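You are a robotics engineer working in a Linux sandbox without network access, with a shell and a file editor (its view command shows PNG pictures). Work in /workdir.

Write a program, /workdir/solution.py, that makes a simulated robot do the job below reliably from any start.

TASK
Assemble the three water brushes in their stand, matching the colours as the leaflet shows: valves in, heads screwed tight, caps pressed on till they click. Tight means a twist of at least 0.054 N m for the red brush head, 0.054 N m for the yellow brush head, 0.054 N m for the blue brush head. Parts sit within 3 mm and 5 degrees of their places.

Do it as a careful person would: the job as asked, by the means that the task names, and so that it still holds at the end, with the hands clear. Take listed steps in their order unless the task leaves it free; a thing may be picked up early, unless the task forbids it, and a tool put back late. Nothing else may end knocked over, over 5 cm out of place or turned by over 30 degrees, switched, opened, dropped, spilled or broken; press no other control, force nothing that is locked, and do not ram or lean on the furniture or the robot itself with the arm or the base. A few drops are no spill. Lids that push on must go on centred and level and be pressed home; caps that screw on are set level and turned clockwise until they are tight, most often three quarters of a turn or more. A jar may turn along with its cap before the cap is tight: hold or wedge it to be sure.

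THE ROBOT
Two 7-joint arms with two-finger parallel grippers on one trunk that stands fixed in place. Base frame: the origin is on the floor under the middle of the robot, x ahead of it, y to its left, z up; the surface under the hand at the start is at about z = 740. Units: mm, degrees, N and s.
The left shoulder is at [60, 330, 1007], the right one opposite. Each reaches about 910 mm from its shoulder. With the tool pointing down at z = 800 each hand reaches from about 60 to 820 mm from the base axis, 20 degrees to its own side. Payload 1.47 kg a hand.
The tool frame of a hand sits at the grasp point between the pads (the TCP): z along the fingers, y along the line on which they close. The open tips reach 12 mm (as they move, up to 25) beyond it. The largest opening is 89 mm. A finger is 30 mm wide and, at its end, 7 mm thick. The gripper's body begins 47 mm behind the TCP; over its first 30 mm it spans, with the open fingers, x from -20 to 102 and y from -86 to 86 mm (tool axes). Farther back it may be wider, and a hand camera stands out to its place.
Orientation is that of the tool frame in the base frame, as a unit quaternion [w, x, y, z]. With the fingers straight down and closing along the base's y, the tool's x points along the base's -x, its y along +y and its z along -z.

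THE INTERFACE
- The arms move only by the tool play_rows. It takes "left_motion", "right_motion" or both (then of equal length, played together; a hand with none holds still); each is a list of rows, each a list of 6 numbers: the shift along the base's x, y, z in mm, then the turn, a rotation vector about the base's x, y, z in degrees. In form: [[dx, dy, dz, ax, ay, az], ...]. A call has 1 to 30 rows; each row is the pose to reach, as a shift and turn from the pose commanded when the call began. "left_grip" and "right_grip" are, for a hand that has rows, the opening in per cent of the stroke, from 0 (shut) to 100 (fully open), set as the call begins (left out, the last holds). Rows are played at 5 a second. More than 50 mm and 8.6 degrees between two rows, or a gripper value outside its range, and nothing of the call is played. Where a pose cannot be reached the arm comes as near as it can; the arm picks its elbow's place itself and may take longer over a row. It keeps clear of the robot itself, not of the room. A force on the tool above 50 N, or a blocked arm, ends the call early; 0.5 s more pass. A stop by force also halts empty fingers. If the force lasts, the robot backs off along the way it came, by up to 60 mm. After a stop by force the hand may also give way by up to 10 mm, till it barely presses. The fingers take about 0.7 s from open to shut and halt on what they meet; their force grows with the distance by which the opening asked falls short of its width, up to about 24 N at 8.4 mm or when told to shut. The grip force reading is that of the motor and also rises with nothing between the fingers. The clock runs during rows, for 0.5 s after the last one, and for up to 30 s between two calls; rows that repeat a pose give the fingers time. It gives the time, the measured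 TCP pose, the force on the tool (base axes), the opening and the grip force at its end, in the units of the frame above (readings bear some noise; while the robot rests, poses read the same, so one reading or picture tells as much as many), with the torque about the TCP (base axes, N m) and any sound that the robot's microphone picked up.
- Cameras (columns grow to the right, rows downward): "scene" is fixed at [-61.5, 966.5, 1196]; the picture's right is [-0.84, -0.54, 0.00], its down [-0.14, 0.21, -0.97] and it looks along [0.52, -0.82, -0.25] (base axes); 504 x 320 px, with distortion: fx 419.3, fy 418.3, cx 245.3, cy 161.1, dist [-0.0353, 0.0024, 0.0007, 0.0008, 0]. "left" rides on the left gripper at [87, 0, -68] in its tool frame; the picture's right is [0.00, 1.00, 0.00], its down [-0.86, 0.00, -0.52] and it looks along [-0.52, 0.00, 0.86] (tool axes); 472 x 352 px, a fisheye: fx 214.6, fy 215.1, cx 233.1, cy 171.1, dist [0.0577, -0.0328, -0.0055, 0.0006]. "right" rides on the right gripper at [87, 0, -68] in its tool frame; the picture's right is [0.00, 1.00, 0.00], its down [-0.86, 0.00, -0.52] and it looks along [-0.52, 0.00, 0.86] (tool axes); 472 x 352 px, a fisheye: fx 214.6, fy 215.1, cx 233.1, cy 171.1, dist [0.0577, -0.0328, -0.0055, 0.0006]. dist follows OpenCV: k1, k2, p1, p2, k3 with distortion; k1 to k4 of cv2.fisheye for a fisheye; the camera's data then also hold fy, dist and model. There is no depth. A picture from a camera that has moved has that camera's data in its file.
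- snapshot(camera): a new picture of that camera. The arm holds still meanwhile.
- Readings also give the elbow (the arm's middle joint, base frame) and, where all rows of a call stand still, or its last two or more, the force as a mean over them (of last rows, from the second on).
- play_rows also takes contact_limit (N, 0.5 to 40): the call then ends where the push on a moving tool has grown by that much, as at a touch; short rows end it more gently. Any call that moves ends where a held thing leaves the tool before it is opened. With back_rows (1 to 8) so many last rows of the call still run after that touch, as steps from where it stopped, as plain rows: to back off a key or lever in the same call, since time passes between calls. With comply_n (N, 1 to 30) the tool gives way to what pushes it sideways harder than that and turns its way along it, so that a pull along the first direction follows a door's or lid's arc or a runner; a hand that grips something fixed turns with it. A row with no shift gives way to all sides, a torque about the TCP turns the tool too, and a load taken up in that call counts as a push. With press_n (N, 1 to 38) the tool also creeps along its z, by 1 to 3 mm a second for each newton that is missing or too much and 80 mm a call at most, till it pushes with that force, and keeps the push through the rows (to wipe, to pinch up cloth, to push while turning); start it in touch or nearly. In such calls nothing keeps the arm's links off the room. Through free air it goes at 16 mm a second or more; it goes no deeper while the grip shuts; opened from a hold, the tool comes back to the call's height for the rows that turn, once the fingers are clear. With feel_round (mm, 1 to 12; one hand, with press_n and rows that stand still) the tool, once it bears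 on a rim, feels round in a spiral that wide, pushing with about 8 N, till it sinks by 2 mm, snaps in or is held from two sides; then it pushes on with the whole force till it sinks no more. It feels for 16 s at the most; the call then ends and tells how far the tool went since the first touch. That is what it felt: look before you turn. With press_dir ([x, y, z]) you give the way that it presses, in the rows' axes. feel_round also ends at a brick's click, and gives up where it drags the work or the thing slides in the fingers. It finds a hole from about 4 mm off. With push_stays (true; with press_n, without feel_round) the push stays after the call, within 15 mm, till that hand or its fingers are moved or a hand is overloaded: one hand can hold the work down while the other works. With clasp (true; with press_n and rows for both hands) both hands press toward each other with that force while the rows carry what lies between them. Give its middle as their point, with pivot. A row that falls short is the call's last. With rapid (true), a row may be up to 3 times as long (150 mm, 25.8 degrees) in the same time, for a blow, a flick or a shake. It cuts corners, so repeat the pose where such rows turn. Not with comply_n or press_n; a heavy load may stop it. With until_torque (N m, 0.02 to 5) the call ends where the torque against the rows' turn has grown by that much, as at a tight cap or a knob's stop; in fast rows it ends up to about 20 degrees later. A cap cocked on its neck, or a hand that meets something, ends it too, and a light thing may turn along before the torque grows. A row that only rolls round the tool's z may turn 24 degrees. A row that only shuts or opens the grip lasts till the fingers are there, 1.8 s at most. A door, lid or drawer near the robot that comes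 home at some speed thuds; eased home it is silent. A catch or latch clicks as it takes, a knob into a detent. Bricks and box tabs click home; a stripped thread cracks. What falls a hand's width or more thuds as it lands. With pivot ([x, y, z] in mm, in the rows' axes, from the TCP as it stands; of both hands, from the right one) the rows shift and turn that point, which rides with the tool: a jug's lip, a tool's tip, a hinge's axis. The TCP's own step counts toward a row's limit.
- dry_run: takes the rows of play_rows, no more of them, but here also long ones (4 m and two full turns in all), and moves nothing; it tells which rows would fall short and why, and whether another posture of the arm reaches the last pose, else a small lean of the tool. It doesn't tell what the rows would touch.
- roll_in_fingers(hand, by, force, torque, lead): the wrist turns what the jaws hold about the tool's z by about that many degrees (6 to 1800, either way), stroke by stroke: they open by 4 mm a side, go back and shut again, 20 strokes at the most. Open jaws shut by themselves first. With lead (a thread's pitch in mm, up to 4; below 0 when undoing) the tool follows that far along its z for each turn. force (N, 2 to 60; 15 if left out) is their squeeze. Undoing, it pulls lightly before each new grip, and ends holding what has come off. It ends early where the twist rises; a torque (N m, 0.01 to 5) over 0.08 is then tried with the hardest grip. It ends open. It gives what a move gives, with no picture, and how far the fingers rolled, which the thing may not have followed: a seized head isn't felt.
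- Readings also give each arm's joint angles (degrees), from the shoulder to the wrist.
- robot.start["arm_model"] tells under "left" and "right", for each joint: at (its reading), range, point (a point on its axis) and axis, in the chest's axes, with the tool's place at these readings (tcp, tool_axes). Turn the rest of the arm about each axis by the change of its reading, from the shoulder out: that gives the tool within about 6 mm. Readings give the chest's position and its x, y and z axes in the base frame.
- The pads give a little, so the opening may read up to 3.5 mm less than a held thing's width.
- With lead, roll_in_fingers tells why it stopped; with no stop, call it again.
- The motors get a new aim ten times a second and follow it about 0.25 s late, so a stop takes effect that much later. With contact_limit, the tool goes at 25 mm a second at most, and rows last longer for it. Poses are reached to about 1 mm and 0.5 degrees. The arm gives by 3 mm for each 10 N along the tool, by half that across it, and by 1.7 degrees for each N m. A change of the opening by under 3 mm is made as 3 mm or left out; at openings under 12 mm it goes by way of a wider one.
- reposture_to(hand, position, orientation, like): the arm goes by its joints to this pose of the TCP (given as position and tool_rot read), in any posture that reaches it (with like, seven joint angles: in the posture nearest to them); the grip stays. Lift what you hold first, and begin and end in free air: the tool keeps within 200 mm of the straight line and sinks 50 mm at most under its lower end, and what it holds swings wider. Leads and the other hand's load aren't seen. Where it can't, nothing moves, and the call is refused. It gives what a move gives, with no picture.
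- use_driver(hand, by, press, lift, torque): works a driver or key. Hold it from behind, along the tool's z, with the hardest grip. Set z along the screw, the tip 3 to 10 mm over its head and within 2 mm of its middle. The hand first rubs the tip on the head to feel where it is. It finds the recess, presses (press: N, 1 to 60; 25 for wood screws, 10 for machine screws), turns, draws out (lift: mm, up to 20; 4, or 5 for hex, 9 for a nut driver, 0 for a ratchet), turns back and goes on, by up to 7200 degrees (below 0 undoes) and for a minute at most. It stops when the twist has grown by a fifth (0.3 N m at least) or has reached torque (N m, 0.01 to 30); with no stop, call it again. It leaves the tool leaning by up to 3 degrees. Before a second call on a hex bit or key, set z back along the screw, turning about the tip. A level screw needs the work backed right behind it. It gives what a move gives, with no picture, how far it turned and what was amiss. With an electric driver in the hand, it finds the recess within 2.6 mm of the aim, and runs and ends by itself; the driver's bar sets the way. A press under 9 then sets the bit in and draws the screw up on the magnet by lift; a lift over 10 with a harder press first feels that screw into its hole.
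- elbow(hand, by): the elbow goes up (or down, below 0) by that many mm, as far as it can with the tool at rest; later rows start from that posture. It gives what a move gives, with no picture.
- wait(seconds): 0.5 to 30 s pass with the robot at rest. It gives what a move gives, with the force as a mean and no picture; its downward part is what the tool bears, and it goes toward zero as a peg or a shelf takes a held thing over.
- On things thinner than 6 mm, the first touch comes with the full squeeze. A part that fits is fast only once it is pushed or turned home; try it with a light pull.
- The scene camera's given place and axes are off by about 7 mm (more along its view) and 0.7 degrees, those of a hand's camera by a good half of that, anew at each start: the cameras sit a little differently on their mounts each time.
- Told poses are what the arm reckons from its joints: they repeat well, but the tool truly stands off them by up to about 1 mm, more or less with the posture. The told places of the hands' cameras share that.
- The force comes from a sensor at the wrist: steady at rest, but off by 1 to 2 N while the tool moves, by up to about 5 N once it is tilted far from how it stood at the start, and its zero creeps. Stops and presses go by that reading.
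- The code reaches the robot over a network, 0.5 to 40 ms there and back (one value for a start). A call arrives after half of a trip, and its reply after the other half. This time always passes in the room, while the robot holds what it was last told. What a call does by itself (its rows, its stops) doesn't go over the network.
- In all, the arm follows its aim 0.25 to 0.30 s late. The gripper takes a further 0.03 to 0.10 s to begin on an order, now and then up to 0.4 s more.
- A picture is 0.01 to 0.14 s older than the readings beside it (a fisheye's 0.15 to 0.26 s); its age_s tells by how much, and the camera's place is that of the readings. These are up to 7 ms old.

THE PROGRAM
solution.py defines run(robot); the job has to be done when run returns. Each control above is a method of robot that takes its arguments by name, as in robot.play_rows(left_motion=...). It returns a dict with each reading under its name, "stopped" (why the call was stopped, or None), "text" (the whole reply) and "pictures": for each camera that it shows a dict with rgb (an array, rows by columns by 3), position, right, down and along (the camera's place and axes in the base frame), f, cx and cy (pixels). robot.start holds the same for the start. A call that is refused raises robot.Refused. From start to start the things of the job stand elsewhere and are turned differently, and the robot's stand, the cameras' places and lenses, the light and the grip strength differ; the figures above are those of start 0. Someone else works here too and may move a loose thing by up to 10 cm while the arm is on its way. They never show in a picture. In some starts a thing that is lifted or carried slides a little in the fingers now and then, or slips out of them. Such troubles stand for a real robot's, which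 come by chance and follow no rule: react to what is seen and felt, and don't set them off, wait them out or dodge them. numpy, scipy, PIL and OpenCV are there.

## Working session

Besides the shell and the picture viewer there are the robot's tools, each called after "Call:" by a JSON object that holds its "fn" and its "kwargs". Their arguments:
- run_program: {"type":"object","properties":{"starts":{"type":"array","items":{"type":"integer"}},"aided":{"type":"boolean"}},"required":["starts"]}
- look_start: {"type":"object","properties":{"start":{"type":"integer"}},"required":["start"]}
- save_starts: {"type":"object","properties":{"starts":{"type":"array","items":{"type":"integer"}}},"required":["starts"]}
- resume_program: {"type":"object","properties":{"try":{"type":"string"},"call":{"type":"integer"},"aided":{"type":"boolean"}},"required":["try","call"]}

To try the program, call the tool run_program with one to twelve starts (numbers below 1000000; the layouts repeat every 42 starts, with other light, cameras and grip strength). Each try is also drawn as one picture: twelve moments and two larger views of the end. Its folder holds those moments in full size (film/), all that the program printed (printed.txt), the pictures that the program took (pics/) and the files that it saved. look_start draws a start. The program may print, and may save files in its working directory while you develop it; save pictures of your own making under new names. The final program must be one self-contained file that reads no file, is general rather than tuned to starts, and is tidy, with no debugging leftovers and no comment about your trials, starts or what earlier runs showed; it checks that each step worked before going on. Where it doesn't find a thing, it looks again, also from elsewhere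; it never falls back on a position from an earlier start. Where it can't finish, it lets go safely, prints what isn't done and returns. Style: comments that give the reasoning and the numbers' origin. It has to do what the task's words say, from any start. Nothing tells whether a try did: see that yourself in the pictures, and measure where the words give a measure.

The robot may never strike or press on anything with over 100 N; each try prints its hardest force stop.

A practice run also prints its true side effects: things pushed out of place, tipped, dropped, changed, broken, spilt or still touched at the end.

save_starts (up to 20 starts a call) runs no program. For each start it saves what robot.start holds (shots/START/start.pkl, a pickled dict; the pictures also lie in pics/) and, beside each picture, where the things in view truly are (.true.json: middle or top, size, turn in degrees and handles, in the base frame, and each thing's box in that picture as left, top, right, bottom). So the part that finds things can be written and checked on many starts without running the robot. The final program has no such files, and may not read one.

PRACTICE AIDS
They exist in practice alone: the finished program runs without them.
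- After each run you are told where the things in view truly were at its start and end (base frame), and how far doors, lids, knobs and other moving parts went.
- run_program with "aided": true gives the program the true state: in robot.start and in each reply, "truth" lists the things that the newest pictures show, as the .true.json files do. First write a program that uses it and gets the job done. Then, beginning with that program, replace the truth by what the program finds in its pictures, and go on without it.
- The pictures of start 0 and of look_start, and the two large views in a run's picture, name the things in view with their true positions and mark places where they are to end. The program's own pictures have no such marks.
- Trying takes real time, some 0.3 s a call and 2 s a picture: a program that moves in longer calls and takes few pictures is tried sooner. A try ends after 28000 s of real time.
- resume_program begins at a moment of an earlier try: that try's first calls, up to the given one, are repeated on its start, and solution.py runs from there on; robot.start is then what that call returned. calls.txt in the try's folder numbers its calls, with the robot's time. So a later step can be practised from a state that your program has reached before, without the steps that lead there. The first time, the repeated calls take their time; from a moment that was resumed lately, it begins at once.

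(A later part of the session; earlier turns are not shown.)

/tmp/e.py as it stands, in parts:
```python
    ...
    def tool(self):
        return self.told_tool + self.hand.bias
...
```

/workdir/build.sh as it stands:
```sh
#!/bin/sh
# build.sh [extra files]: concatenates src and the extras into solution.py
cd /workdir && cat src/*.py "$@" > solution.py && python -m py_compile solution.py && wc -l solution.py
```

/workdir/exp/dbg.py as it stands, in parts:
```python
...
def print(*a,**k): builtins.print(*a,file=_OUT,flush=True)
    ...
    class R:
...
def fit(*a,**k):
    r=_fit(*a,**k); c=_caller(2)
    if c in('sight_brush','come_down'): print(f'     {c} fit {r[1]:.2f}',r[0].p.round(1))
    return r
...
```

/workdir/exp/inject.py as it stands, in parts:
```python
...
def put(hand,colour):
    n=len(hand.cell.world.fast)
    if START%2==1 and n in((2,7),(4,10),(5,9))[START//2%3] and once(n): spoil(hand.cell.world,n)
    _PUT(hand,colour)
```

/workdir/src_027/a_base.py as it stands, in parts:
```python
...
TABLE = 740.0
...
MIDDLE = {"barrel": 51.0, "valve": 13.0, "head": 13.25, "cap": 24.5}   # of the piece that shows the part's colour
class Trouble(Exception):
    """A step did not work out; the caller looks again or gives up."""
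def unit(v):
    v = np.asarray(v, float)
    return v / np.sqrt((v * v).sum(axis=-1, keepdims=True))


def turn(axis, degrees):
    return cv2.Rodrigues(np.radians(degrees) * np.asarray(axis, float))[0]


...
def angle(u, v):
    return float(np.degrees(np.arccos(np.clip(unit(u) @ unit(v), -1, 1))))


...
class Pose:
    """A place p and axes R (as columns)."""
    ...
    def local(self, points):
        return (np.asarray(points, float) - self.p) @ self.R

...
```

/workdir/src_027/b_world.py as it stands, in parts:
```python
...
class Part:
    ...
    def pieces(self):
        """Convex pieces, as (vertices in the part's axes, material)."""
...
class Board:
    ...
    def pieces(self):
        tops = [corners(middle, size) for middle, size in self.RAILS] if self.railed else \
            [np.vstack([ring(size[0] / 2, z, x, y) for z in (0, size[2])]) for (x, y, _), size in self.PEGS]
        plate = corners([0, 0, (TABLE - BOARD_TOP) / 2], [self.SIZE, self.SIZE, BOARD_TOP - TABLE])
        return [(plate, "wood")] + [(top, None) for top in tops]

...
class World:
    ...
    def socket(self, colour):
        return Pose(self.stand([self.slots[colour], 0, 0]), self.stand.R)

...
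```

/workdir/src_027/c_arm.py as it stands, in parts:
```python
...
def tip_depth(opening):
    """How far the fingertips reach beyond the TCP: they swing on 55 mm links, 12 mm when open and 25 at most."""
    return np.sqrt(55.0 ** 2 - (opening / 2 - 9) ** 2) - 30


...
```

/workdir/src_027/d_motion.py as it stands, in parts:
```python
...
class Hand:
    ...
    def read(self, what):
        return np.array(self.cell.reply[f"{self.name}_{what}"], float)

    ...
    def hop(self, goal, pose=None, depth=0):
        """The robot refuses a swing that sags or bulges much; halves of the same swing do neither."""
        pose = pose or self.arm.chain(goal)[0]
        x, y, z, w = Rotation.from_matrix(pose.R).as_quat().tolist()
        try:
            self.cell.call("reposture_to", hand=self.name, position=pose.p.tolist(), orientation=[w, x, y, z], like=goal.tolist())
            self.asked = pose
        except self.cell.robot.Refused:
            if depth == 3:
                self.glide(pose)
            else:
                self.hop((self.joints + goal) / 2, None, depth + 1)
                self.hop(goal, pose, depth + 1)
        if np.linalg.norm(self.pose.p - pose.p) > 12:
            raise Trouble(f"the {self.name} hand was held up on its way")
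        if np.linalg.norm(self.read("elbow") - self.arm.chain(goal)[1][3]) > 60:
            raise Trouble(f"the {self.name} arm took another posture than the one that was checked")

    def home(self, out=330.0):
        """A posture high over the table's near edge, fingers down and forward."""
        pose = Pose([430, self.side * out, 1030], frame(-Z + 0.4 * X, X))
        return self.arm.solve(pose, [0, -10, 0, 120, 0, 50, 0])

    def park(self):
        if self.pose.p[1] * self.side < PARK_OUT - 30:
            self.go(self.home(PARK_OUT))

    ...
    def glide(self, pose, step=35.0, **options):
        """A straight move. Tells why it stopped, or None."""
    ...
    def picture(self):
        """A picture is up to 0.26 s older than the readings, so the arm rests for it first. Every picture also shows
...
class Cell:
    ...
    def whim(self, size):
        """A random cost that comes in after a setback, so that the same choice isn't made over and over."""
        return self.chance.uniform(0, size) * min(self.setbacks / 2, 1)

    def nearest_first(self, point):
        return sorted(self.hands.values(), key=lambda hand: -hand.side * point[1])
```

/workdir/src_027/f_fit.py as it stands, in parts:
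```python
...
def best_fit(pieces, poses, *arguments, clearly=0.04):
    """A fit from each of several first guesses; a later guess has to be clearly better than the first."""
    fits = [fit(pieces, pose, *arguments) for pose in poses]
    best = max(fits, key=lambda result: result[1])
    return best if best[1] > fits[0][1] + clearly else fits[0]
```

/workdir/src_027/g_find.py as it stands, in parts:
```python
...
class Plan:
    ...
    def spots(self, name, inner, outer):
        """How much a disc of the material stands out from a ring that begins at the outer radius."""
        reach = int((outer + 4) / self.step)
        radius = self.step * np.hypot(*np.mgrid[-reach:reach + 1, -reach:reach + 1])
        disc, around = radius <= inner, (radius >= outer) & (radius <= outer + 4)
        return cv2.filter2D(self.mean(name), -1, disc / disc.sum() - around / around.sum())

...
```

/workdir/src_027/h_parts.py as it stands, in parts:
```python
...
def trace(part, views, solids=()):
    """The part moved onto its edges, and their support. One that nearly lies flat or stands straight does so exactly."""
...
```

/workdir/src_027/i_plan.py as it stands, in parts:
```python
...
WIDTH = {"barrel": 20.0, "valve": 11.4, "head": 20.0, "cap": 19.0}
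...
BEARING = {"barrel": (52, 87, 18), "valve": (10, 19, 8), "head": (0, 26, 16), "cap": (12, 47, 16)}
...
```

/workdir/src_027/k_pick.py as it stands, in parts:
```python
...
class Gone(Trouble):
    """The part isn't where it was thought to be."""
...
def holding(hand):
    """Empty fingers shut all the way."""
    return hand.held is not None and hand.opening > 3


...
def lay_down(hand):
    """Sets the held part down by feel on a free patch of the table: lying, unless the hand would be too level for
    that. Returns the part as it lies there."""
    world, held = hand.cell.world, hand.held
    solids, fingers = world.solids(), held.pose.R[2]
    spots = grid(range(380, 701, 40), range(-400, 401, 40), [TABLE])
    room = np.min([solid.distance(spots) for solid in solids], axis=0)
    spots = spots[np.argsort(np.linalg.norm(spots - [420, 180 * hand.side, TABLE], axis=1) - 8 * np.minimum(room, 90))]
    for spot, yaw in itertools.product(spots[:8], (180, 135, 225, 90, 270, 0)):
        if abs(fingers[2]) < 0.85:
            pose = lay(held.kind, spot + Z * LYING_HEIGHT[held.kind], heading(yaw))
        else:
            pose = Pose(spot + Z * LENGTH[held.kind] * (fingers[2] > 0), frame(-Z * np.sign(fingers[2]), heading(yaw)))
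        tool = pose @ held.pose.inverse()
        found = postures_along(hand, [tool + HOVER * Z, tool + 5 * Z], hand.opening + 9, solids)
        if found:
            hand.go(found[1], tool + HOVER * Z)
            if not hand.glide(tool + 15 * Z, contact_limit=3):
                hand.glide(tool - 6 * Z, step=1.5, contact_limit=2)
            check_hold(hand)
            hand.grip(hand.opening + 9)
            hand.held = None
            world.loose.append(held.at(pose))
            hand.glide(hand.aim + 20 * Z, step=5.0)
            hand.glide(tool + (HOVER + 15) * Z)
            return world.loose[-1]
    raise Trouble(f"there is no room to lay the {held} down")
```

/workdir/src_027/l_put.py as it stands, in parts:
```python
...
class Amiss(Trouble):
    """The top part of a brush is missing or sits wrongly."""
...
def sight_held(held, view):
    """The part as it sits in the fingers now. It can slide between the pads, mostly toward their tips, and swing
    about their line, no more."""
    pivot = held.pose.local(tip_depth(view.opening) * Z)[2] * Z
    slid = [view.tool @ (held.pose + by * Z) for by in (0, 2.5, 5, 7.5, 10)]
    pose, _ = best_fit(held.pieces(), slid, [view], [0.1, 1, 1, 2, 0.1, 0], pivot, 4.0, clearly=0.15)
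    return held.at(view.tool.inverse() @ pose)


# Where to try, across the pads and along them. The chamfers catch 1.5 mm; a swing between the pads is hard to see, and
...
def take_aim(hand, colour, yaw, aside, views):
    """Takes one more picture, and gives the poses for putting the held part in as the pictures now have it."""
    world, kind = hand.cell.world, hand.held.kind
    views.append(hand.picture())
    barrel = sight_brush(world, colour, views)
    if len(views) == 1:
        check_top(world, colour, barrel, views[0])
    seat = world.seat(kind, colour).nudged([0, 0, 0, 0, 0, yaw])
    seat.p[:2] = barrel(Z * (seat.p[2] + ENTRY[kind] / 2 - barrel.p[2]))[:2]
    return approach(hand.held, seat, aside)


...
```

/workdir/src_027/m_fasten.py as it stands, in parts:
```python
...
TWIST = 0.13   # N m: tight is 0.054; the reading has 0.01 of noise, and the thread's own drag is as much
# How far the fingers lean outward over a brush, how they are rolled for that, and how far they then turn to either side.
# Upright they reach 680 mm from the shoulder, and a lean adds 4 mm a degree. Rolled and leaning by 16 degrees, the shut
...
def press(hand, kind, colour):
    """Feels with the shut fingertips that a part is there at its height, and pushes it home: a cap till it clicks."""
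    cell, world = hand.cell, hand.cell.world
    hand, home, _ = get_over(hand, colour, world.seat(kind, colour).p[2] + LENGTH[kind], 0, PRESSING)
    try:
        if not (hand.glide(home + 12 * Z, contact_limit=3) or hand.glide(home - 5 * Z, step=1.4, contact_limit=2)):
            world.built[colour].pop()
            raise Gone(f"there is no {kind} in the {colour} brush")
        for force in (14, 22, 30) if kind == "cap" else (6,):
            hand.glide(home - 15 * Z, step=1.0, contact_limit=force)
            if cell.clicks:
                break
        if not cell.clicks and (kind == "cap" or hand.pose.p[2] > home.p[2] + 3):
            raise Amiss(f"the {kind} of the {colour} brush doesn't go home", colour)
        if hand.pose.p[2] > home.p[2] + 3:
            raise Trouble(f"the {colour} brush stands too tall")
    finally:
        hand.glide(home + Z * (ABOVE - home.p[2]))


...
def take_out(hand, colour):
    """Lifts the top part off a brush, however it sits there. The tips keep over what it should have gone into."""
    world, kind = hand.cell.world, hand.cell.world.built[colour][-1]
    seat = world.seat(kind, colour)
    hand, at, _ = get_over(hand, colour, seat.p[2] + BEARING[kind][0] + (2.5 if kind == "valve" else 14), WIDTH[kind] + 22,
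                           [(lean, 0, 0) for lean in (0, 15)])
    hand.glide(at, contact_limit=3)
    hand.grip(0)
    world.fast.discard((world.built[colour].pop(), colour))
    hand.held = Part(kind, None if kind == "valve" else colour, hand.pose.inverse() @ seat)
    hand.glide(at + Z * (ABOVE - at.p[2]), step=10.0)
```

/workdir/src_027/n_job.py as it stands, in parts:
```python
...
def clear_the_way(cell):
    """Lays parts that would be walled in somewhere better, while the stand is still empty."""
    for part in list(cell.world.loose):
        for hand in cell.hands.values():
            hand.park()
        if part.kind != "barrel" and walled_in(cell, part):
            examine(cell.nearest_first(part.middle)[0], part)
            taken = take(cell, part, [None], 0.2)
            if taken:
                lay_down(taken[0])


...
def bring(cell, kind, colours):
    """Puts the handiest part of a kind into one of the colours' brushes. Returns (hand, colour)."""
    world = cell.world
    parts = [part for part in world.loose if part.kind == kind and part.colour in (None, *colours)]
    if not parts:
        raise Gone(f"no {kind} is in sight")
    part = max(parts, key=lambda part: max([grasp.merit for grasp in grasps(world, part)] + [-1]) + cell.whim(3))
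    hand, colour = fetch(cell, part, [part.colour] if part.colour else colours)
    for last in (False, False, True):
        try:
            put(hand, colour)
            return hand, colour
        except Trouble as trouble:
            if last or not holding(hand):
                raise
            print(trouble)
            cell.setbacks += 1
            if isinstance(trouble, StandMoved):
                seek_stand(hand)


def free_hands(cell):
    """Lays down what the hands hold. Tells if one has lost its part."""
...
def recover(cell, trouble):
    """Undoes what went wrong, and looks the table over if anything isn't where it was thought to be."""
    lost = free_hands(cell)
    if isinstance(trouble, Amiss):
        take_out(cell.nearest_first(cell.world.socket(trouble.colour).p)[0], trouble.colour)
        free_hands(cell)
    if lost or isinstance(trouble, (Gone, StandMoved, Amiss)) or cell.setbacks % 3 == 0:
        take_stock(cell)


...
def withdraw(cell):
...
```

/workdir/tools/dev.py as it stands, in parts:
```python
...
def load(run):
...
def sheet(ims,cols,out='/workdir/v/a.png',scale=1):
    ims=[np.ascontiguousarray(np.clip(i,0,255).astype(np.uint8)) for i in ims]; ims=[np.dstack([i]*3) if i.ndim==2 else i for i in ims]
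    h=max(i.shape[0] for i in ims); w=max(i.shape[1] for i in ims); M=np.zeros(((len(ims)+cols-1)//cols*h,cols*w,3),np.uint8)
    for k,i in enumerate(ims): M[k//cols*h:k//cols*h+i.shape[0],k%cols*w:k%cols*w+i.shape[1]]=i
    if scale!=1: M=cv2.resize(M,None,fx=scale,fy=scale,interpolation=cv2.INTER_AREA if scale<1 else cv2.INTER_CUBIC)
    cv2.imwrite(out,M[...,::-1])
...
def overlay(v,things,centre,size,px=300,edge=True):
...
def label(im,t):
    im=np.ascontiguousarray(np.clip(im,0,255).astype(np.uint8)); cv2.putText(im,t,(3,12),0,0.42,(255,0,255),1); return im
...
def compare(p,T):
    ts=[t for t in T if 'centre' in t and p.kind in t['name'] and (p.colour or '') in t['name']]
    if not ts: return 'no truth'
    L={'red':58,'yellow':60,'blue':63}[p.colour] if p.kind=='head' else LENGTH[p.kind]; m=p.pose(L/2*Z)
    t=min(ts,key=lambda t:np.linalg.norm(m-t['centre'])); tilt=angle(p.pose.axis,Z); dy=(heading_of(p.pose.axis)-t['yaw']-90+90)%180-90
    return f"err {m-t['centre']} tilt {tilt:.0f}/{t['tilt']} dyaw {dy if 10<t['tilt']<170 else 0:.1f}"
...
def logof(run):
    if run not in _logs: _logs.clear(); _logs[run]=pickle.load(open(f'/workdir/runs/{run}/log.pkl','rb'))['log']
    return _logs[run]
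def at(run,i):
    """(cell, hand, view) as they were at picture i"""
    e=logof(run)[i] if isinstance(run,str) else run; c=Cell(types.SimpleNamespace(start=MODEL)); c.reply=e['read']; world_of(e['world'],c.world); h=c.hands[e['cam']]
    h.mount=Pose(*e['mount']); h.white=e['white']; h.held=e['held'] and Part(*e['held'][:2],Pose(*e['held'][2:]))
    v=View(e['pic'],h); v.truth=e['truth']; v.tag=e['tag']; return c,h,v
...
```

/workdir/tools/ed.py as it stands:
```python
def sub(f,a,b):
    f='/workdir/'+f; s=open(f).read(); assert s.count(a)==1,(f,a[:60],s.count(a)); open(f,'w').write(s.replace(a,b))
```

```bash
cd /workdir && awk '/t=6[5-9][0-9]\./{f=1} /t=7[89][0-9]\./{f=0} f' runs/027_start149/trace.txt | cut -c1-190 | head -64; for s in 143 145; do grep -B9 "snap.*fingers met" runs/027_start$s/trace.txt | cut -c1-170; done
```

```text
 [100 0.02] [100 0.01] [100 0.02] [100 0.02] [100 0.02] [100! -0.02] [-83 0.01] [-80 0.01] [-77 0.04] [-74 0.10] [-71 0.11] [-68 0.22]EXAMINE yellow head right t=660.0 [ 634. -171.  759.]
  pic 60 examine t=665.5
  pic 61 examine t=669.6
   examined yellow head [ 632.7 -172.5  758.5] [-0.72  0.69 -0.  ] err [-0.4  0.1 -0.5] tilt 90/90
PICK yellow head right t=669.6 pitch 70 side 1 tip [-1.5 10. ] open 29.0 merit 1.21 tilt 20
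  pic 62 pick t=677.9
     come_down fit 0.95 [ 642.4 -181.5  758.5]
     shut 19.6
   picked w 19.6
PUT yellow head yellow t=686.7
  pic 63 put t=693.4
     held 0.54 [ 0.    0.6  -0.35] 1.0 err [ 0.1 -0.7 -0.5] tilt 1/1
     sight_brush fit 1.00 [552.8 -47.  776. ]
     brush 0.60 [553.  -47.3 850. ]
  snap 3 t=693.4 the valve of the yellow brush doesn't show as it should
the valve of the yellow brush doesn't show as it should
PUT yellow head yellow t=693.4
  pic 64 put t=697.2
     held 0.58 [ 0.   -0.1  -0.15] 0.9 err [ 0.2 -0.5 -0.4] tilt 1/1
     sight_brush fit 1.00 [552.8 -47.3 776. ]
     brush 0.74 [552.3 -47.3 850. ]
  pic 65 put t=702.7
     held 0.58 [ 0.   -0.4  -0.05] 0.7 err [-0.1 -0.3 -0.7] tilt 1/2
     sight_brush fit 1.00 [552.9 -47.3 776. ]
     brush 0.59 [552.  -47.8 850. ]
   home [546.4 -68.7 863.7]
     touch feel_in lim 3 at [546.4 -68.5 880. ] short [-0.   0.2 23.3] F [-1.7  0.6  1.8] w 19.2
     touch feel_in lim 3 at [546.7 -69.6 881.2] short [ 0.7  0.5 24.5] F [-1.8  0.6  1.7] w 19.2
     touch feel_in lim 3 at [547.3 -67.1 879.7] short [ 0.5  0.1 23. ] F [-1.9  0.6  1.7] w 19.2
     touch feel_in lim 3 at [545.7 -71.1 880.6] short [ 0.1  0.5 23.9] F [-2.2  0.5  1.8] w 19.2
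     touch feel_in lim 3 at [547.5 -65.2 879.3] short [ 0.3  0.6 22.6] F [-1.8  0.6  0.7] w 19.2
     touch feel_in lim 3 at [545.7 -68.  878.9] short [ 0.7  0.3 22.2] F [-2.   0.5  1.1] w 19.2
     touch feel_in lim 3 at [547.8 -68.5 879. ] short [-0.1  0.6 22.3] F [-2.   0.5  1.3] w 19.2
     touch feel_in lim 3 at [545.1 -72.  880.8] short [-0.1  1.  24.1] F [-2.   0.7  1.5] w 19.2
     touch feel_in lim 3 at [547.3 -64.2 879.9] short [-0.3  0.1 23.2] F [-1.9  0.7  1.6] w 19.2
     touch feel_in lim 3 at [544.5 -69.  878.8] short [ 0.2  0.9 22.1] F [-2.   0.6  1.7] w 19.2
     touch feel_in lim 3 at [548.8 -66.7 879.3] short [ 0.3  0.8 22.6] F [-2.2  0.3  1.3] w 19.2
     touch feel_in lim 3 at [547.6 -70.5 878.7] short [-0.   0.2 22. ] F [-1.9  0.5  0.5] w 19.2
     touch feel_in lim 3 at [545.8 -66.  877.7] short [ 0.6  0.6 21. ] F [-1.9  0.6  0.4] w 19.2
     touch feel_in lim 6 at [546.1 -66.3 876.6] short [ 0.9  0.3 14.9] F [-2.   0.3  1.9] w 19.2
   in False
  snap 4 t=748.9 the yellow head doesn't go in
the yellow head doesn't go in
PUT yellow head yellow t=748.9
  pic 66 put t=751.5
     held 0.69 [ 0.   -0.1  -0.05] 0.3 err [ 0.2 -0.  -0.2] tilt 0/2
     sight_brush fit 1.00 [552.9 -47.2 776. ]
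     brush 0.62 [553.5 -47.4 849.9]
  snap 5 t=751.5 the valve of the yellow brush doesn't show as it should
the valve of the yellow brush doesn't show as it should
LAY yellow head t=751.5
     touch lay_down lim 2 at [ 413.5 -199.6  771.3] short [0.1 0.3 5.6] F [-0.7  0.4  2.1] w 19.2
  pic 67 get_over t=775.6
     sight_brush fit 0.99 [553.4 -46.7 776. ]
     brush 0.51 [551.1 -46.2 850. ]
   over right [553.4 -46.7 877. ] lean 0 [('barrel', [554.0, -47.0, 799.0], 0), ('valve', [555.0, -47.0, 855.0], 79)]
     shut 12.0
     touch press lim 6 at [613.5  21.1 886.7] short [ 0.6 -0.3 15.4] F [0.1 0.  1.4] w 0.0
EXAMINE valve left t=560.2 [683. 336. 754.]
  pic 52 examine t=565.1
  pic 53 examine t=569.0
   examined valve [683.4 336.  753.1] [ 0. -0.  1.] err [0.4 0.  0.1] tilt 0/0
PICK valve left t=569.0 pitch 0 side 1 tip [-0. 11.] open 20.4 merit 1.06 tilt 0
  pic 54 pick t=577.4
     come_down fit 0.85 [683.4 336.3 740.1]
     touch come_down lim 3 at [683.9 335.8 779.2] short [ 0.5 -0.2  3.2] F [ 0.4 -0.2  0.9] w 20.1
  snap 1 t=584.4 the fingers met something on their way down to the valve
STOCK 664.0 stand [518.   2. 776.] boards 2 clutter 1 ['blue head [ 487. -275.  750.]', 'yellow head [ 729. -260.  758.]', 'red cap [ 727. -109.  748.]', 'red head [ 473.
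EXAMINE valve left t=664.0 [639. 201. 756.]
  pic 73 examine t=687.9
  pic 74 examine t=692.5
   examined valve [638.3 201.1 754.8] [0.33 0.94 0.  ] err [ 0.7  2.2 -0.2] tilt 90/90
PICK valve left t=692.5 pitch 90 side 1 tip [-2.25 26.  ] open 20.4 merit 0.71 tilt 0
  pic 75 pick t=698.8
     come_down fit 1.00 [633.9 188.5 754.8]
     touch come_down lim 3 at [642.5 213.6 779. ] short [-0.2  0.3  1.6] F [-0.6 -0.4  0.4] w 20.0
  snap 6 t=704.5 the fingers met something on their way down to the valve
the fingers met something on their way down to the valve
EXAMINE valve left t=704.5 [638. 201. 755.]
  pic 76 examine t=708.6
  pic 77 examine t=713.2
   examined valve [638.7 200.8 755.3] [0.33 0.94 0.  ] err [1.  1.9 0.3] tilt 90/90
PICK valve left t=713.2 pitch 90 side 1 tip [-3. 26.] open 20.4 merit 0.86 tilt 0
  pic 78 pick t=721.8
     come_down fit 1.00 [634.  188.5 755.2]
     touch come_down lim 3 at [642.8 212.8 779.5] short [-0.2 -0.3  2.3] F [-0.5 -0.2  0.7] w 20.0
  snap 7 t=727.6 the fingers met something on their way down to the valve
```

```bash
cd /workdir && awk '/PUT valve yellow/{f=1} /PICK/{f=0} f' runs/027_start149/trace.txt | cut -c1-190 | head -34; grep -B12 "PUT valve yellow" runs/027_start149/trace.txt | grep -E "PICK|shut|examined" | head -3; cat exp/q14.py exp/o1.py
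```

```text
PUT valve yellow t=393.4
  pic 41 put t=399.2
     held 0.52 [-0.   0.2  0. ] 0.2 err [-3.   2.9 -1. ] tilt 0/52
     sight_brush fit 0.94 [554.  -46.9 776. ]
     brush 0.72 [553.8 -47.2 850. ]
  pic 42 put t=404.8
     held 0.55 [0.  0.2 0. ] 0.2 err [-3.   2.9 -1.3] tilt 0/52
     sight_brush fit 0.95 [554.  -46.9 776. ]
     brush 0.75 [553.6 -47.1 850. ]
   home [544.5 -37.9 877.6]
     touch feel_in lim 3 at [545.1 -37.9 880.9] short [ 0.6 -0.  10.3] F [-0.8  0.4  0.9] w 12.0
   in True
PRESS valve yellow t=414.2
  pic 43 get_over t=420.4
     sight_brush fit 0.75 [553.9 -47.5 776. ]
     brush 0.53 [552.9 -46.8 850. ]
   over left [553.9 -47.5 886.3] lean 0 [('barrel', [554.0, -47.0, 799.0], 0), ('valve', [555.0, -49.0, 855.0], 80)]
     touch press lim 2 at [554.  -48.  886.2] short [ 0.1 -0.5  4.9] F [-0.3 -0.1  1.1] w 0.0
     touch press lim 6 at [554.3 -47.9 886.1] short [ 0.4 -0.4 14.8] F [-0.6  0.   1.8] w 0.0
EXAMINE valve left t=430.6 [713.  72. 746.]
  pic 44 examine t=434.6
  pic 45 examine t=439.2
   examined valve [713.   71.1 745.9] [-0.79  0.61 -0.  ] err [-0.4 -0.1 -0.1] tilt 90/90
PUT valve yellow t=919.1
  pic 85 put t=930.5
     held 0.93 [ 0.   0.5 -0.6] 0.1 err [-0.3 -0.5 -0.9] tilt 0/0
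     sight_brush fit 1.00 [552.7 -47.2 776. ]
     brush 0.81 [553.1 -47.4 850. ]
  pic 86 put t=936.0
     held 1.00 [ 0.  -0.  -0.1] 0.1 err [-0.2 -0.7 -1. ] tilt 0/0
     sight_brush fit 1.00 [552.6 -47.3 776. ]
     brush 0.72 [553.3 -47.8 850. ]
   home [558.7 -68.3 867. ]
     touch feel_in lim 3 at [558.8 -68.1 866.4] short [0.1 0.2 6.4] F [-1.3  0.8 -0.5] w 11.6
   examined valve [739.8 217.4 754.5] [0.15 0.77 0.62] err [-0.5 -3.1  2.3] tilt 52/0
PICK valve left t=378.2 pitch 60 side 1 tip [-9. 25.] open 15.4 merit 0.58 tilt 8
     shut 12.0
exec(open('/workdir/tools/dev.py').read())
ims=[]
def find(run,key):
    t=float(key); return [i for i,e in enumerate(logof(run)) if e['held'] and e['read']['clock']>t][0]
for a in sys.argv[1:]:
    run,t=a.split(':'); i=find(run,t); c,h,v=at(run,i); h.held=sight_held(h.held,v); P=h.held.at(v.tool@h.held.pose)
    ims.append(label(overlay(v,[P],P.middle,110,300),f'{run} {i} '+compare(P,v.truth)[:26]))
sheet(ims,4)
# o1.py run:pic:size ... : overlays of loose parts round the examined place
exec(open('/workdir/tools/dev.py').read())
ims=[]
for a in sys.argv[1:]:
    run,i,x,y,size=a.split(':'); c,h,v=at(run,int(i)); p=np.array([float(x),float(y),752.]); w=c.world
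    ims.append(label(overlay(v,[q for q in w.loose if np.linalg.norm(q.middle-p)<float(size)],p,float(size),300),a))
sheet(ims,4)
```

```bash
cd /workdir && cat > exp/q18.py <<'EOF'
import glob,re,numpy as np
D={}
for f in sorted(glob.glob('runs/02[3-9]_start*/trace.txt')+glob.glob('runs/03*_start*/trace.txt')):
    t=open(f).read()
    for m in re.finditer(r'PUT (?:\w+ )?(barrel|valve|head|cap) \w+ t=([\d.]+)\n  pic (\d+) put.*\n     held ([\d.]+) \[([^]]*)\] ([\d.]+) err \[([^]]*)\] tilt (\d+)/(\d+)',t):
        e=np.array(m.group(7).split(),float); mv=np.array(m.group(5).split(),float)
        D.setdefault(m.group(1),[]).append((float(m.group(4)),np.linalg.norm(e),abs(int(m.group(8))-int(m.group(9))),np.linalg.norm(mv),float(m.group(6)),f[5:-10].replace('_start','/')+':'+m.group(3)))
for k,d in D.items():
    s=np.array([x[0] for x in d]); print(k,len(d),np.percentile(s,[0,1,5,25,50]).round(2))
    print('  low :',' '.join(f'{x[5]} s{x[0]} e{x[1]:.1f} t{x[2]};' for x in sorted(d)[:7]))
    print('  bad :',' '.join(f'{x[5]} s{x[0]} e{x[1]:.1f} t{x[2]};' for x in d if x[1]>4.5 or x[2]>6))
    print('  moved:',' '.join(f'{x[5]} s{x[0]} {x[3]:.0f}mm {x[4]:.0f}d;' for x in d if x[3]>3.5 or x[4]>6))
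EOF
python exp/q18.py
```

```text
barrel 188 [0.12 0.16 0.26 0.42 0.49]
  low : 025/33:29 s0.12 e3.0 t2; 024/26:41 s0.15 e3.5 t8; 024/26:43 s0.16 e3.1 t9; 024/26:45 s0.17 e2.4 t8; 024/29:29 s0.19 e0.6 t0; 025/33:17 s0.21 e2.2 t1; 025/33:23 s0.21 e2.4 t0;
  bad : 024/26:41 s0.15 e3.5 t8; 024/26:43 s0.16 e3.1 t9; 024/26:45 s0.17 e2.4 t8; 026/130:23 s0.35 e4.7 t0; 026/130:31 s0.43 e4.5 t0;
  moved: 
valve 192 [0.52 0.65 0.84 0.94 0.99]
  low : 027/149:41 s0.52 e4.3 t52; 026/134:41 s0.62 e1.0 t1; 023/21:41 s0.65 e3.2 t48; 023/14:65 s0.68 e1.3 t1; 027/138:94 s0.73 e0.5 t1; 027/144:79 s0.75 e2.5 t1; 026/131:59 s0.8 e1.2 t0;
  bad : 023/21:41 s0.65 e3.2 t48; 026/130:51 s1.0 e5.1 t0; 026/130:90 s1.0 e4.9 t0; 027/149:41 s0.52 e4.3 t52;
  moved: 
head 188 [0.15 0.29 0.4  0.5  0.57]
  low : 025/33:65 s0.15 e6.3 t5; 026/126:53 s0.26 e0.5 t0; 024/21:65 s0.29 e1.4 t0; 027/143:74 s0.3 e1.1 t5; 023/17:67 s0.36 e0.4 t0; 027/145:118 s0.36 e0.5 t1; 025/6:74 s0.37 e0.9 t6;
  bad : 025/33:65 s0.15 e6.3 t5; 027/144:135 s0.44 e2.4 t11; 027/144:139 s0.43 e1.8 t10; 027/144:140 s0.54 e0.8 t10;
  moved: 
cap 161 [0.01 0.32 0.42 0.5  0.55]
  low : 027/148:402 s0.01 e2.9 t8; 026/137:89 s0.26 e1.5 t1; 023/39:94 s0.36 e1.3 t0; 027/148:395 s0.36 e11.5 t13; 027/148:397 s0.36 e12.5 t12; 025/38:88 s0.38 e0.9 t0; 023/17:91 s0.41 e0.4 t1;
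  bad : 027/148:393 s0.42 e11.2 t13; 027/148:395 s0.36 e11.5 t13; 027/148:397 s0.36 e12.5 t12; 027/148:402 s0.01 e2.9 t8;
  moved: 027/148:393 s0.42 7mm 1d;
```

```bash
cd /workdir && export OMP_NUM_THREADS=1 && ./build.sh exp/dbg.py >/dev/null && cat > exp/q19.py <<'EOF'
exec(open('/workdir/tools/dev.py').read())
ims=[]
for a in sys.argv[1:]:
    run,i=a.split(':'); c,h,v=at(run,int(i)); held=h.held
    pivot = held.pose.local(tip_depth(v.opening) * Z)[2] * Z
    out=[]
    for sw in (0,-20,20,-40,40,-60,60):
        m=held.middle; R=turn(Y,sw); g=Pose(m+R@(held.pose.p-m),R@held.pose.R)
        pose,s=fit(held.pieces(),v.tool@g,[v],[0.1,1,1,2,0.1,0] if not sw else [0.1,2,2,6,0.1,0],pivot if not sw else MIDDLE[held.kind]*Z,4.0)
        out.append((s,sw,pose))
    print(a,[(round(s,2),sw,round(angle(p.axis,(v.tool@held.pose).axis))) for s,sw,p in out])
    P=held.at(max(out,key=lambda o:o[0])[2]); print('   ',compare(P,v.truth))
    ims.append(label(overlay(v,[P],P.middle,70,300),a))
sheet(ims,4)
EOF
python exp/q19.py 027_start149:41 023_start21:41 026_start134:41 023_start14:65 027_start148:393 025_start33:65 027_start144:135 024_start26:41
```

```text
027_start149:41 [(0.53, 0, 0), (0.57, -20, 15), (0.51, 20, 20), (0.35, -40, 40), (1.0, 40, 47), (0.27, -60, 60), (1.0, 60, 52)]
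    err [-0.4   0.26  0.37] tilt 46/52 dyaw 22.6
023_start21:41 [(0.64, 0, 1), (0.43, -20, 20), (0.62, 20, 19), (0.35, -40, 41), (0.91, 40, 43), (0.29, -60, 59), (0.36, 60, 61)]
    err [-0.24  0.09 -0.76] tilt 43/49 dyaw 10.2
026_start134:41 [(0.65, 0, 0), (0.81, -20, 17), (0.56, 20, 19), (0.4, -40, 39), (0.45, 40, 41), (0.05, -60, 60), (0.39, 60, 59)]
    err [-0.68  0.97 -0.25] tilt 17/1 dyaw 0.0
023_start14:65 [(0.71, 0, 0), (0.97, -20, 17), (0.47, 20, 19), (0.33, -40, 39), (0.54, 40, 39), (0.16, -60, 60), (0.35, 60, 59)]
    err [-0.47  0.15 -0.31] tilt 18/1 dyaw 0.0
027_start148:393 [(0.07, 0, 0), (0.22, -20, 20), (0.46, 20, 22), (0.01, -40, 40), (0.36, 40, 39), (0.03, -60, 61), (0.29, 60, 63)]
    err [-3.2  -2.62 -3.39] tilt 22/14 dyaw 13.5
025_start33:65 [(0.15, 0, 0), (0.45, -20, 19), (0.24, 20, 21), (0.33, -40, 39), (0.24, 40, 42), (0.2, -60, 60), (0.05, 60, 60)]
    err [-1.38 -0.9  -1.2 ] tilt 19/5 dyaw 0.0
027_start144:135 [(0.44, 0, 0), (0.72, -20, 12), (0.18, 20, 19), (0.19, -40, 39), (0.39, 40, 41), (0.2, -60, 60), (0.16, 60, 59)]
    err [ 0.48  0.09 -0.9 ] tilt 12/11 dyaw -44.0
024_start26:41 [(0.15, 0, 1), (0.03, -20, 20), (0.02, 20, 20), (0.02, -40, 40), (0.04, 40, 40), (0.01, -60, 60), (0.04, 60, 55)]
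    err [ 2.53 -1.66  1.7 ] tilt 1/9 dyaw 0.0
```

View /workdir/v/a.png

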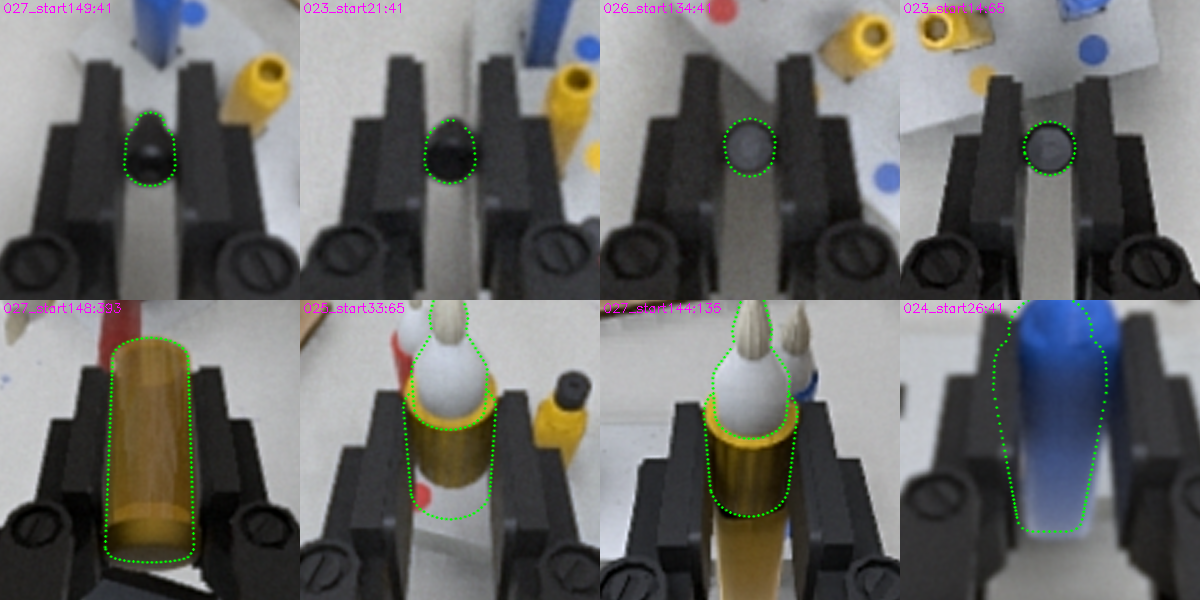

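```bash
cd /workdir && grep -nE " 13(08|09|10)\.[0-9]" runs/027_start138/calls.txt | cut -c1-400 | head -4; python - <<'EOF'
import pickle,numpy as np
np.set_printoptions(precision=1,suppress=True,linewidth=200)
d=pickle.load(open('runs/027_start138/log.pkl','rb'))
for h in d['hops']:
    if 1300<h[1]<1310: print(h)
for s in d['snaps'][5:7]: print({k:v for k,v in s['read'].items() if k.startswith('left') or k=='stopped'})
EOF
```

```text
750:750 1308.7 s reposture_to
751:751 1309.5 s reposture_to
752:752 1310.4 s reposture_to
('left', 1305.3, 1307.1, array([ 22.5,  27.9,  11.8,  77.6,  -5.5,  75.1, -26.9]), array([ 13.5,  12.3,  13.7, 111.5,  -2.1,  56.5, -68.3]), array([ 11.3,  12.4,  16.1, 111.4,  -2.7,  56.7, -67.8]), 0)
('left', 1307.1, 1308.7, array([ 11.3,  12.4,  16.1, 111.4,  -2.7,  56.7, -67.8]), array([   4.5,   -3.3,   15.7,  145.4,    1.3,   38. , -109.8]), array([   5.1,   -6.3,   14.5,  145.9,    3.5,   36.2, -112. ]), 0)
('left', 1308.7, 1309.5, array([   5.1,   -6.3,   14.5,  145.9,    3.5,   36.2, -112. ]), array([   3.8,   -3.4,   16.4,  145.4,    1.4,   38. , -109.8]), array([   5.1,   -6.3,   14.5,  146. ,    3.7,   36.3, -112.1]), 0)
('left', 1309.5, 1310.4, array([   5.1,   -6.3,   14.5,  146. ,    3.7,   36.3, -112.1]), array([   3.8,   -3.4,   16.4,  145.4,    1.4,   38. , -109.8]), array([   5.1,   -6.3,   14.4,  145.9,    3.7,   36.4, -112.2]), 0)
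{'stopped': None, 'left_position': [430.5, 197.3, 851.1], 'left_tool_rot': [0.021, -0.432, 0.901, -0.028], 'left_wrist_force': [4.4, 1.7, 28.0], 'left_torque': [-0.92, -0.92, 0.13], 'left_width': 27.9, 'left_grip_force': 27.8, 'left_joint angles': [5.1, -6.3, 14.5, 145.9, 3.5, 36.2, -112.0], 'left_elbow': [77.1, 315.1, 1303.9]}
{'stopped': None, 'left_position': [430.2, 197.3, 851.1], 'left_tool_rot': [0.02, -0.432, 0.901, -0.028], 'left_wrist_force': [3.7, 1.3, 28.5], 'left_torque': [-0.91, -0.87, 0.11], 'left_width': 27.9, 'left_grip_force': 28.1, 'left_joint angles': [5.1, -6.3, 14.5, 146.0, 3.7, 36.3, -112.1], 'left_elbow': [77.1, 315.1, 1303.9]}
```

```bash
cd /workdir && cat > /tmp/e.py <<'EOF'
exec(open('tools/ed.py').read())
sub('src/d_motion.py','''> 12:
            raise Trouble(f"the {self.name} hand was held up on its way")''','''> 12:
            self.glide(self.pose + 25 * unit(unit(self.pose.p - pose.p) + 1.5 * Z))   # off whatever it may be leaning on
            raise Trouble(f"the {self.name} hand was held up on its way")''')
sub('src/l_put.py','''    """The part as it sits in the fingers now. It can slide between the pads, mostly toward their tips, and swing
    about their line, no more."""
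    pivot = held.pose.local(tip_depth(view.opening) * Z)[2] * Z
    slid = [view.tool @ (held.pose + by * Z) for by in (0, 2.5, 5, 7.5, 10)]
    pose, _ = best_fit(held.pieces(), slid, [view], [0.1, 1, 1, 2, 0.1, 0], pivot, 4.0, clearly=0.15)
''','''    """The part as it sits in the fingers now. It can slide between the pads, mostly toward their tips, and swing
    about their line, no more. A valve's slant may have been misjudged from the first."""
    pivot = held.pose.local(tip_depth(view.opening) * Z)[2] * Z
    guesses = [held.pose + by * Z for by in (0, 2.5, 5, 7.5, 10)]
    if held.kind == "valve":
        guesses += [Pose(held.middle, turn(Y, by)) @ (held.pose - held.middle) for by in (-55, -42, 42, 55)]
    pose, _ = best_fit(held.pieces(), [view.tool @ guess for guess in guesses], [view], [0.1, 1, 1, 2, 0.1, 0], pivot, 4.0, clearly=0.15)
''')
sub('src/l_put.py','''    world, kind = hand.cell.world, hand.held.kind
    views.append(hand.picture())
''','''    world, kind, planned = hand.cell.world, hand.held.kind, hand.held.pose
    views.append(hand.picture())
    if angle(planned.axis, hand.held.pose.axis) > 15:
        raise Trouble(f"the {hand.held} sits otherwise in the fingers than was planned for")
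''')
sub('src/n_job.py','''            if last or not holding(hand):''','''            if last or not holding(hand) or isinstance(trouble, Amiss):''')
sub('src/n_job.py','''    lost = free_hands(cell)
    if isinstance(trouble, Amiss):
        take_out(cell.nearest_first(cell.world.socket(trouble.colour).p)[0], trouble.colour)
        free_hands(cell)
''','''    world, lost = cell.world, free_hands(cell)
    if isinstance(trouble, Amiss) and world.built[trouble.colour] == ["barrel"]:
        world.fast.discard(("barrel", trouble.colour))   # it is then felt for and pressed anew
    elif isinstance(trouble, Amiss):
        take_out(cell.nearest_first(world.socket(trouble.colour).p)[0], trouble.colour)
        free_hands(cell)
''')
sub('src/n_job.py','''    for hand in cell.hands.values():
        try:
            if holding(hand):
                lay_down(hand)
            hand.park()
        except Trouble as trouble:
            print(trouble)
''','''    """Leaves the hands empty and clear of the table."""
    for hand, _ in itertools.product(cell.hands.values(), range(3)):
        try:
            if holding(hand):
                lay_down(hand)
            hand.park()
        except (Trouble, cell.robot.Refused) as error:
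            print(error)
            cell.setbacks += 1
''')
sub('src/n_job.py','''    except Trouble as trouble:
        print(trouble)
    withdraw(cell)''','''    except (Trouble, robot.Refused) as error:
        print(error)
    withdraw(cell)''')
sub('src/k_pick.py','''    spots = spots[np.argsort(np.linalg.norm(spots - [420, 180 * hand.side, TABLE], axis=1) - 8 * np.minimum(room, 90))]
    for spot, yaw in itertools.product(spots[:8], (180, 135, 225, 90, 270, 0)):''','''    costs = np.linalg.norm(spots - [420, 180 * hand.side, TABLE], axis=1) - 8 * np.minimum(room, 90) + [hand.cell.whim(200) for _ in spots]
    for spot, yaw in itertools.product(spots[np.argsort(costs)[:8]], (180, 135, 225, 90, 270, 0)):''')
sub('src/m_fasten.py','''        if not (hand.glide(home + 12 * Z, contact_limit=3) or hand.glide(home - 5 * Z, step=1.4, contact_limit=2)):
            world.built[colour].pop()
            raise Gone(f"there is no {kind} in the {colour} brush")
        for force in (14, 22, 30) if kind == "cap" else (6,):
            hand.glide(home - 15 * Z, step=1.0, contact_limit=force)
            if cell.clicks:
                break
        if not cell.clicks and (kind == "cap" or hand.pose.p[2] > home.p[2] + 3):
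            raise Amiss(f"the {kind} of the {colour} brush doesn't go home", colour)
        if hand.pose.p[2] > home.p[2] + 3:
            raise Trouble(f"the {colour} brush stands too tall")
''','''        there = hand.glide(home + 12 * Z, contact_limit=3) or hand.glide(home - 5 * Z, step=1.4, contact_limit=2)
        for force in PUSHES[kind]:
            there = there and hand.glide(home - 20 * Z, step=1.0, contact_limit=force)
            if not there:
                world.built[colour].pop()
                raise Gone(f"there is no {kind} in the {colour} brush")
            down = hand.pose.p[2] < home.p[2] + 3
            if kind == "cap" and cell.clicks and not down:
                raise Trouble(f"the {colour} brush stands too tall")
            if down and (cell.clicks or kind != "cap"):
                return
        raise Amiss(f"the {kind} of the {colour} brush doesn't go home", colour)
''')
sub('src/m_fasten.py','''# How far the fingers lean outward over a brush''','''PUSHES = {"barrel": (6, 14), "valve": (6,), "cap": (14, 22, 30)}   # N, tried in turn: push fits take 6 to 30
# How far the fingers lean outward over a brush''')
sub('src/m_fasten.py','''    """Lifts the top part off a brush, however it sits there. The tips keep over what it should have gone into."""''','''    """Lifts a valve, head or cap that hasn't gone home off its brush, however it sits there. The tips keep over what
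    it should have gone into."""''')
sub('src/m_fasten.py','''seat.p[2] + BEARING[kind][0] + (2.5 if kind == "valve" else 14), WIDTH[kind] + 22,
                           [(lean, 0, 0) for lean in (0, 15)])''','''seat.p[2] + BEARING[kind][0] + (2.5 if kind == "valve" else 14), WIDTH[kind] + 22,
                           [(0, 0, 0), (15, 0, 0)])''')
EOF
python /tmp/e.py && ./build.sh exp/dbg.py && grep -h -A8 "PRESS cap" runs/026_start12[789]/trace.txt | grep -E "over|touch|heard" | cut -c1-150 | head -16; grep -h -B14 -A3 "heard.*snap" runs/026_start128/trace.txt | grep -E "PUT|PRESS|heard" | cut -c1-120;  grep -h "heard" runs/02[4-7]*/trace.txt | sed -E 's/.*heard: //; s/ \|.*//' | sort | uniq -c
```

```text
2322 solution.py
  pic 73 get_over t=914.0
   over right [535.5  83.5 938.3] lean 0 [('barrel', [535.0, 83.0, 799.0], 0), ('valve', [536.0, 83.0, 851.0], 0), ('head', [535.0, 83.0, 868.0], 0), 
     touch press lim 2 at [536.1  83.3 939.6] short [ 0.6 -0.2  6.3] F [-0.3  0.1  0.7] w 0.0
     > play_rows 922.5 heard: snap | stopped in row 16 (right hand): touch
     touch press lim 14 at [536.3  84.2 938.7] short [ 0.8  0.7 15.4] F [-0.3  0.1  1.3] w 0.0
  pic 87 get_over t=1028.7
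   over right [591.2  91.3 938.3] lean 0 [('valve', [591.0, 91.0, 851.0], 0), ('barrel', [591.0, 91.0, 799.0], 0), ('head', [591.0, 91.0, 870.0], 0), 
     touch press lim 2 at [591.5  91.3 939.7] short [0.3 0.  6.4] F [-0.3  0.1  0.8] w 0.0
     > play_rows 1037.3 heard: snap | stopped in row 16 (right hand): touch
     touch press lim 14 at [591.   91.8 938.7] short [-0.2  0.5 15.4] F [-0.5  0.1  1.4] w 0.0
  pic 93 get_over t=1100.7
   over right [480.3  76.2 938.3] lean 0 [('barrel', [480.0, 75.0, 799.0], 0), ('valve', [480.0, 75.0, 851.0], 0), ('head', [480.0, 75.0, 867.0], 0), 
     touch press lim 2 at [481.1  77.  939.7] short [0.8 0.8 6.4] F [-0.3  0.   0.8] w 0.0
     > play_rows 1109.0 heard: snap | stopped in row 15 (right hand): touch
     touch press lim 14 at [481.   76.9 938.5] short [ 0.7  0.7 15.2] F [-0.4  0.2  1. ] w 0.0
  pic 73 get_over t=928.0
PRESS cap yellow t=920.7
     > play_rows 936.5 heard: snap | stopped in row 17 (right hand): touch
PRESS cap blue t=986.3
     > play_rows 1000.6 heard: snap | stopped in row 10 (left hand): touch
PRESS cap red t=1069.3
     > play_rows 1086.3 heard: snap | stopped in row 15 (right hand): touch
    126 snap
      4 thud
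```

```bash
cd /workdir && export OMP_NUM_THREADS=1 && cat > exp/q20.py <<'EOF'
exec(open('/workdir/tools/dev.py').read())
n=0
for d in sorted(glob.glob('runs/02[67]_start*'))+['runs/023_start21','runs/023_start14']:
    run=d[5:]
    for i,e in enumerate(logof(run)):
        if e['held'] and e['held'][0]=='valve' and e['read'][e['cam']+'_width']>3:
            c,h,v=at(run,i); r=sight_held(h.held,v); n+=1
            if angle(r.pose.axis,h.held.pose.axis)>8: print(run,i,round(angle(r.pose.axis,h.held.pose.axis)),compare(r.at(v.tool@r.pose),v.truth))
print(n)
EOF
python exp/q20.py; rm -rf src_028; cp -r src src_028
```

```text
027_start149 41 44 err [-0.59  0.45  0.11] tilt 43/52 dyaw 22.6
023_start21 41 44 err [-0.29  0.14 -0.78] tilt 44/49 dyaw 10.2
182
```

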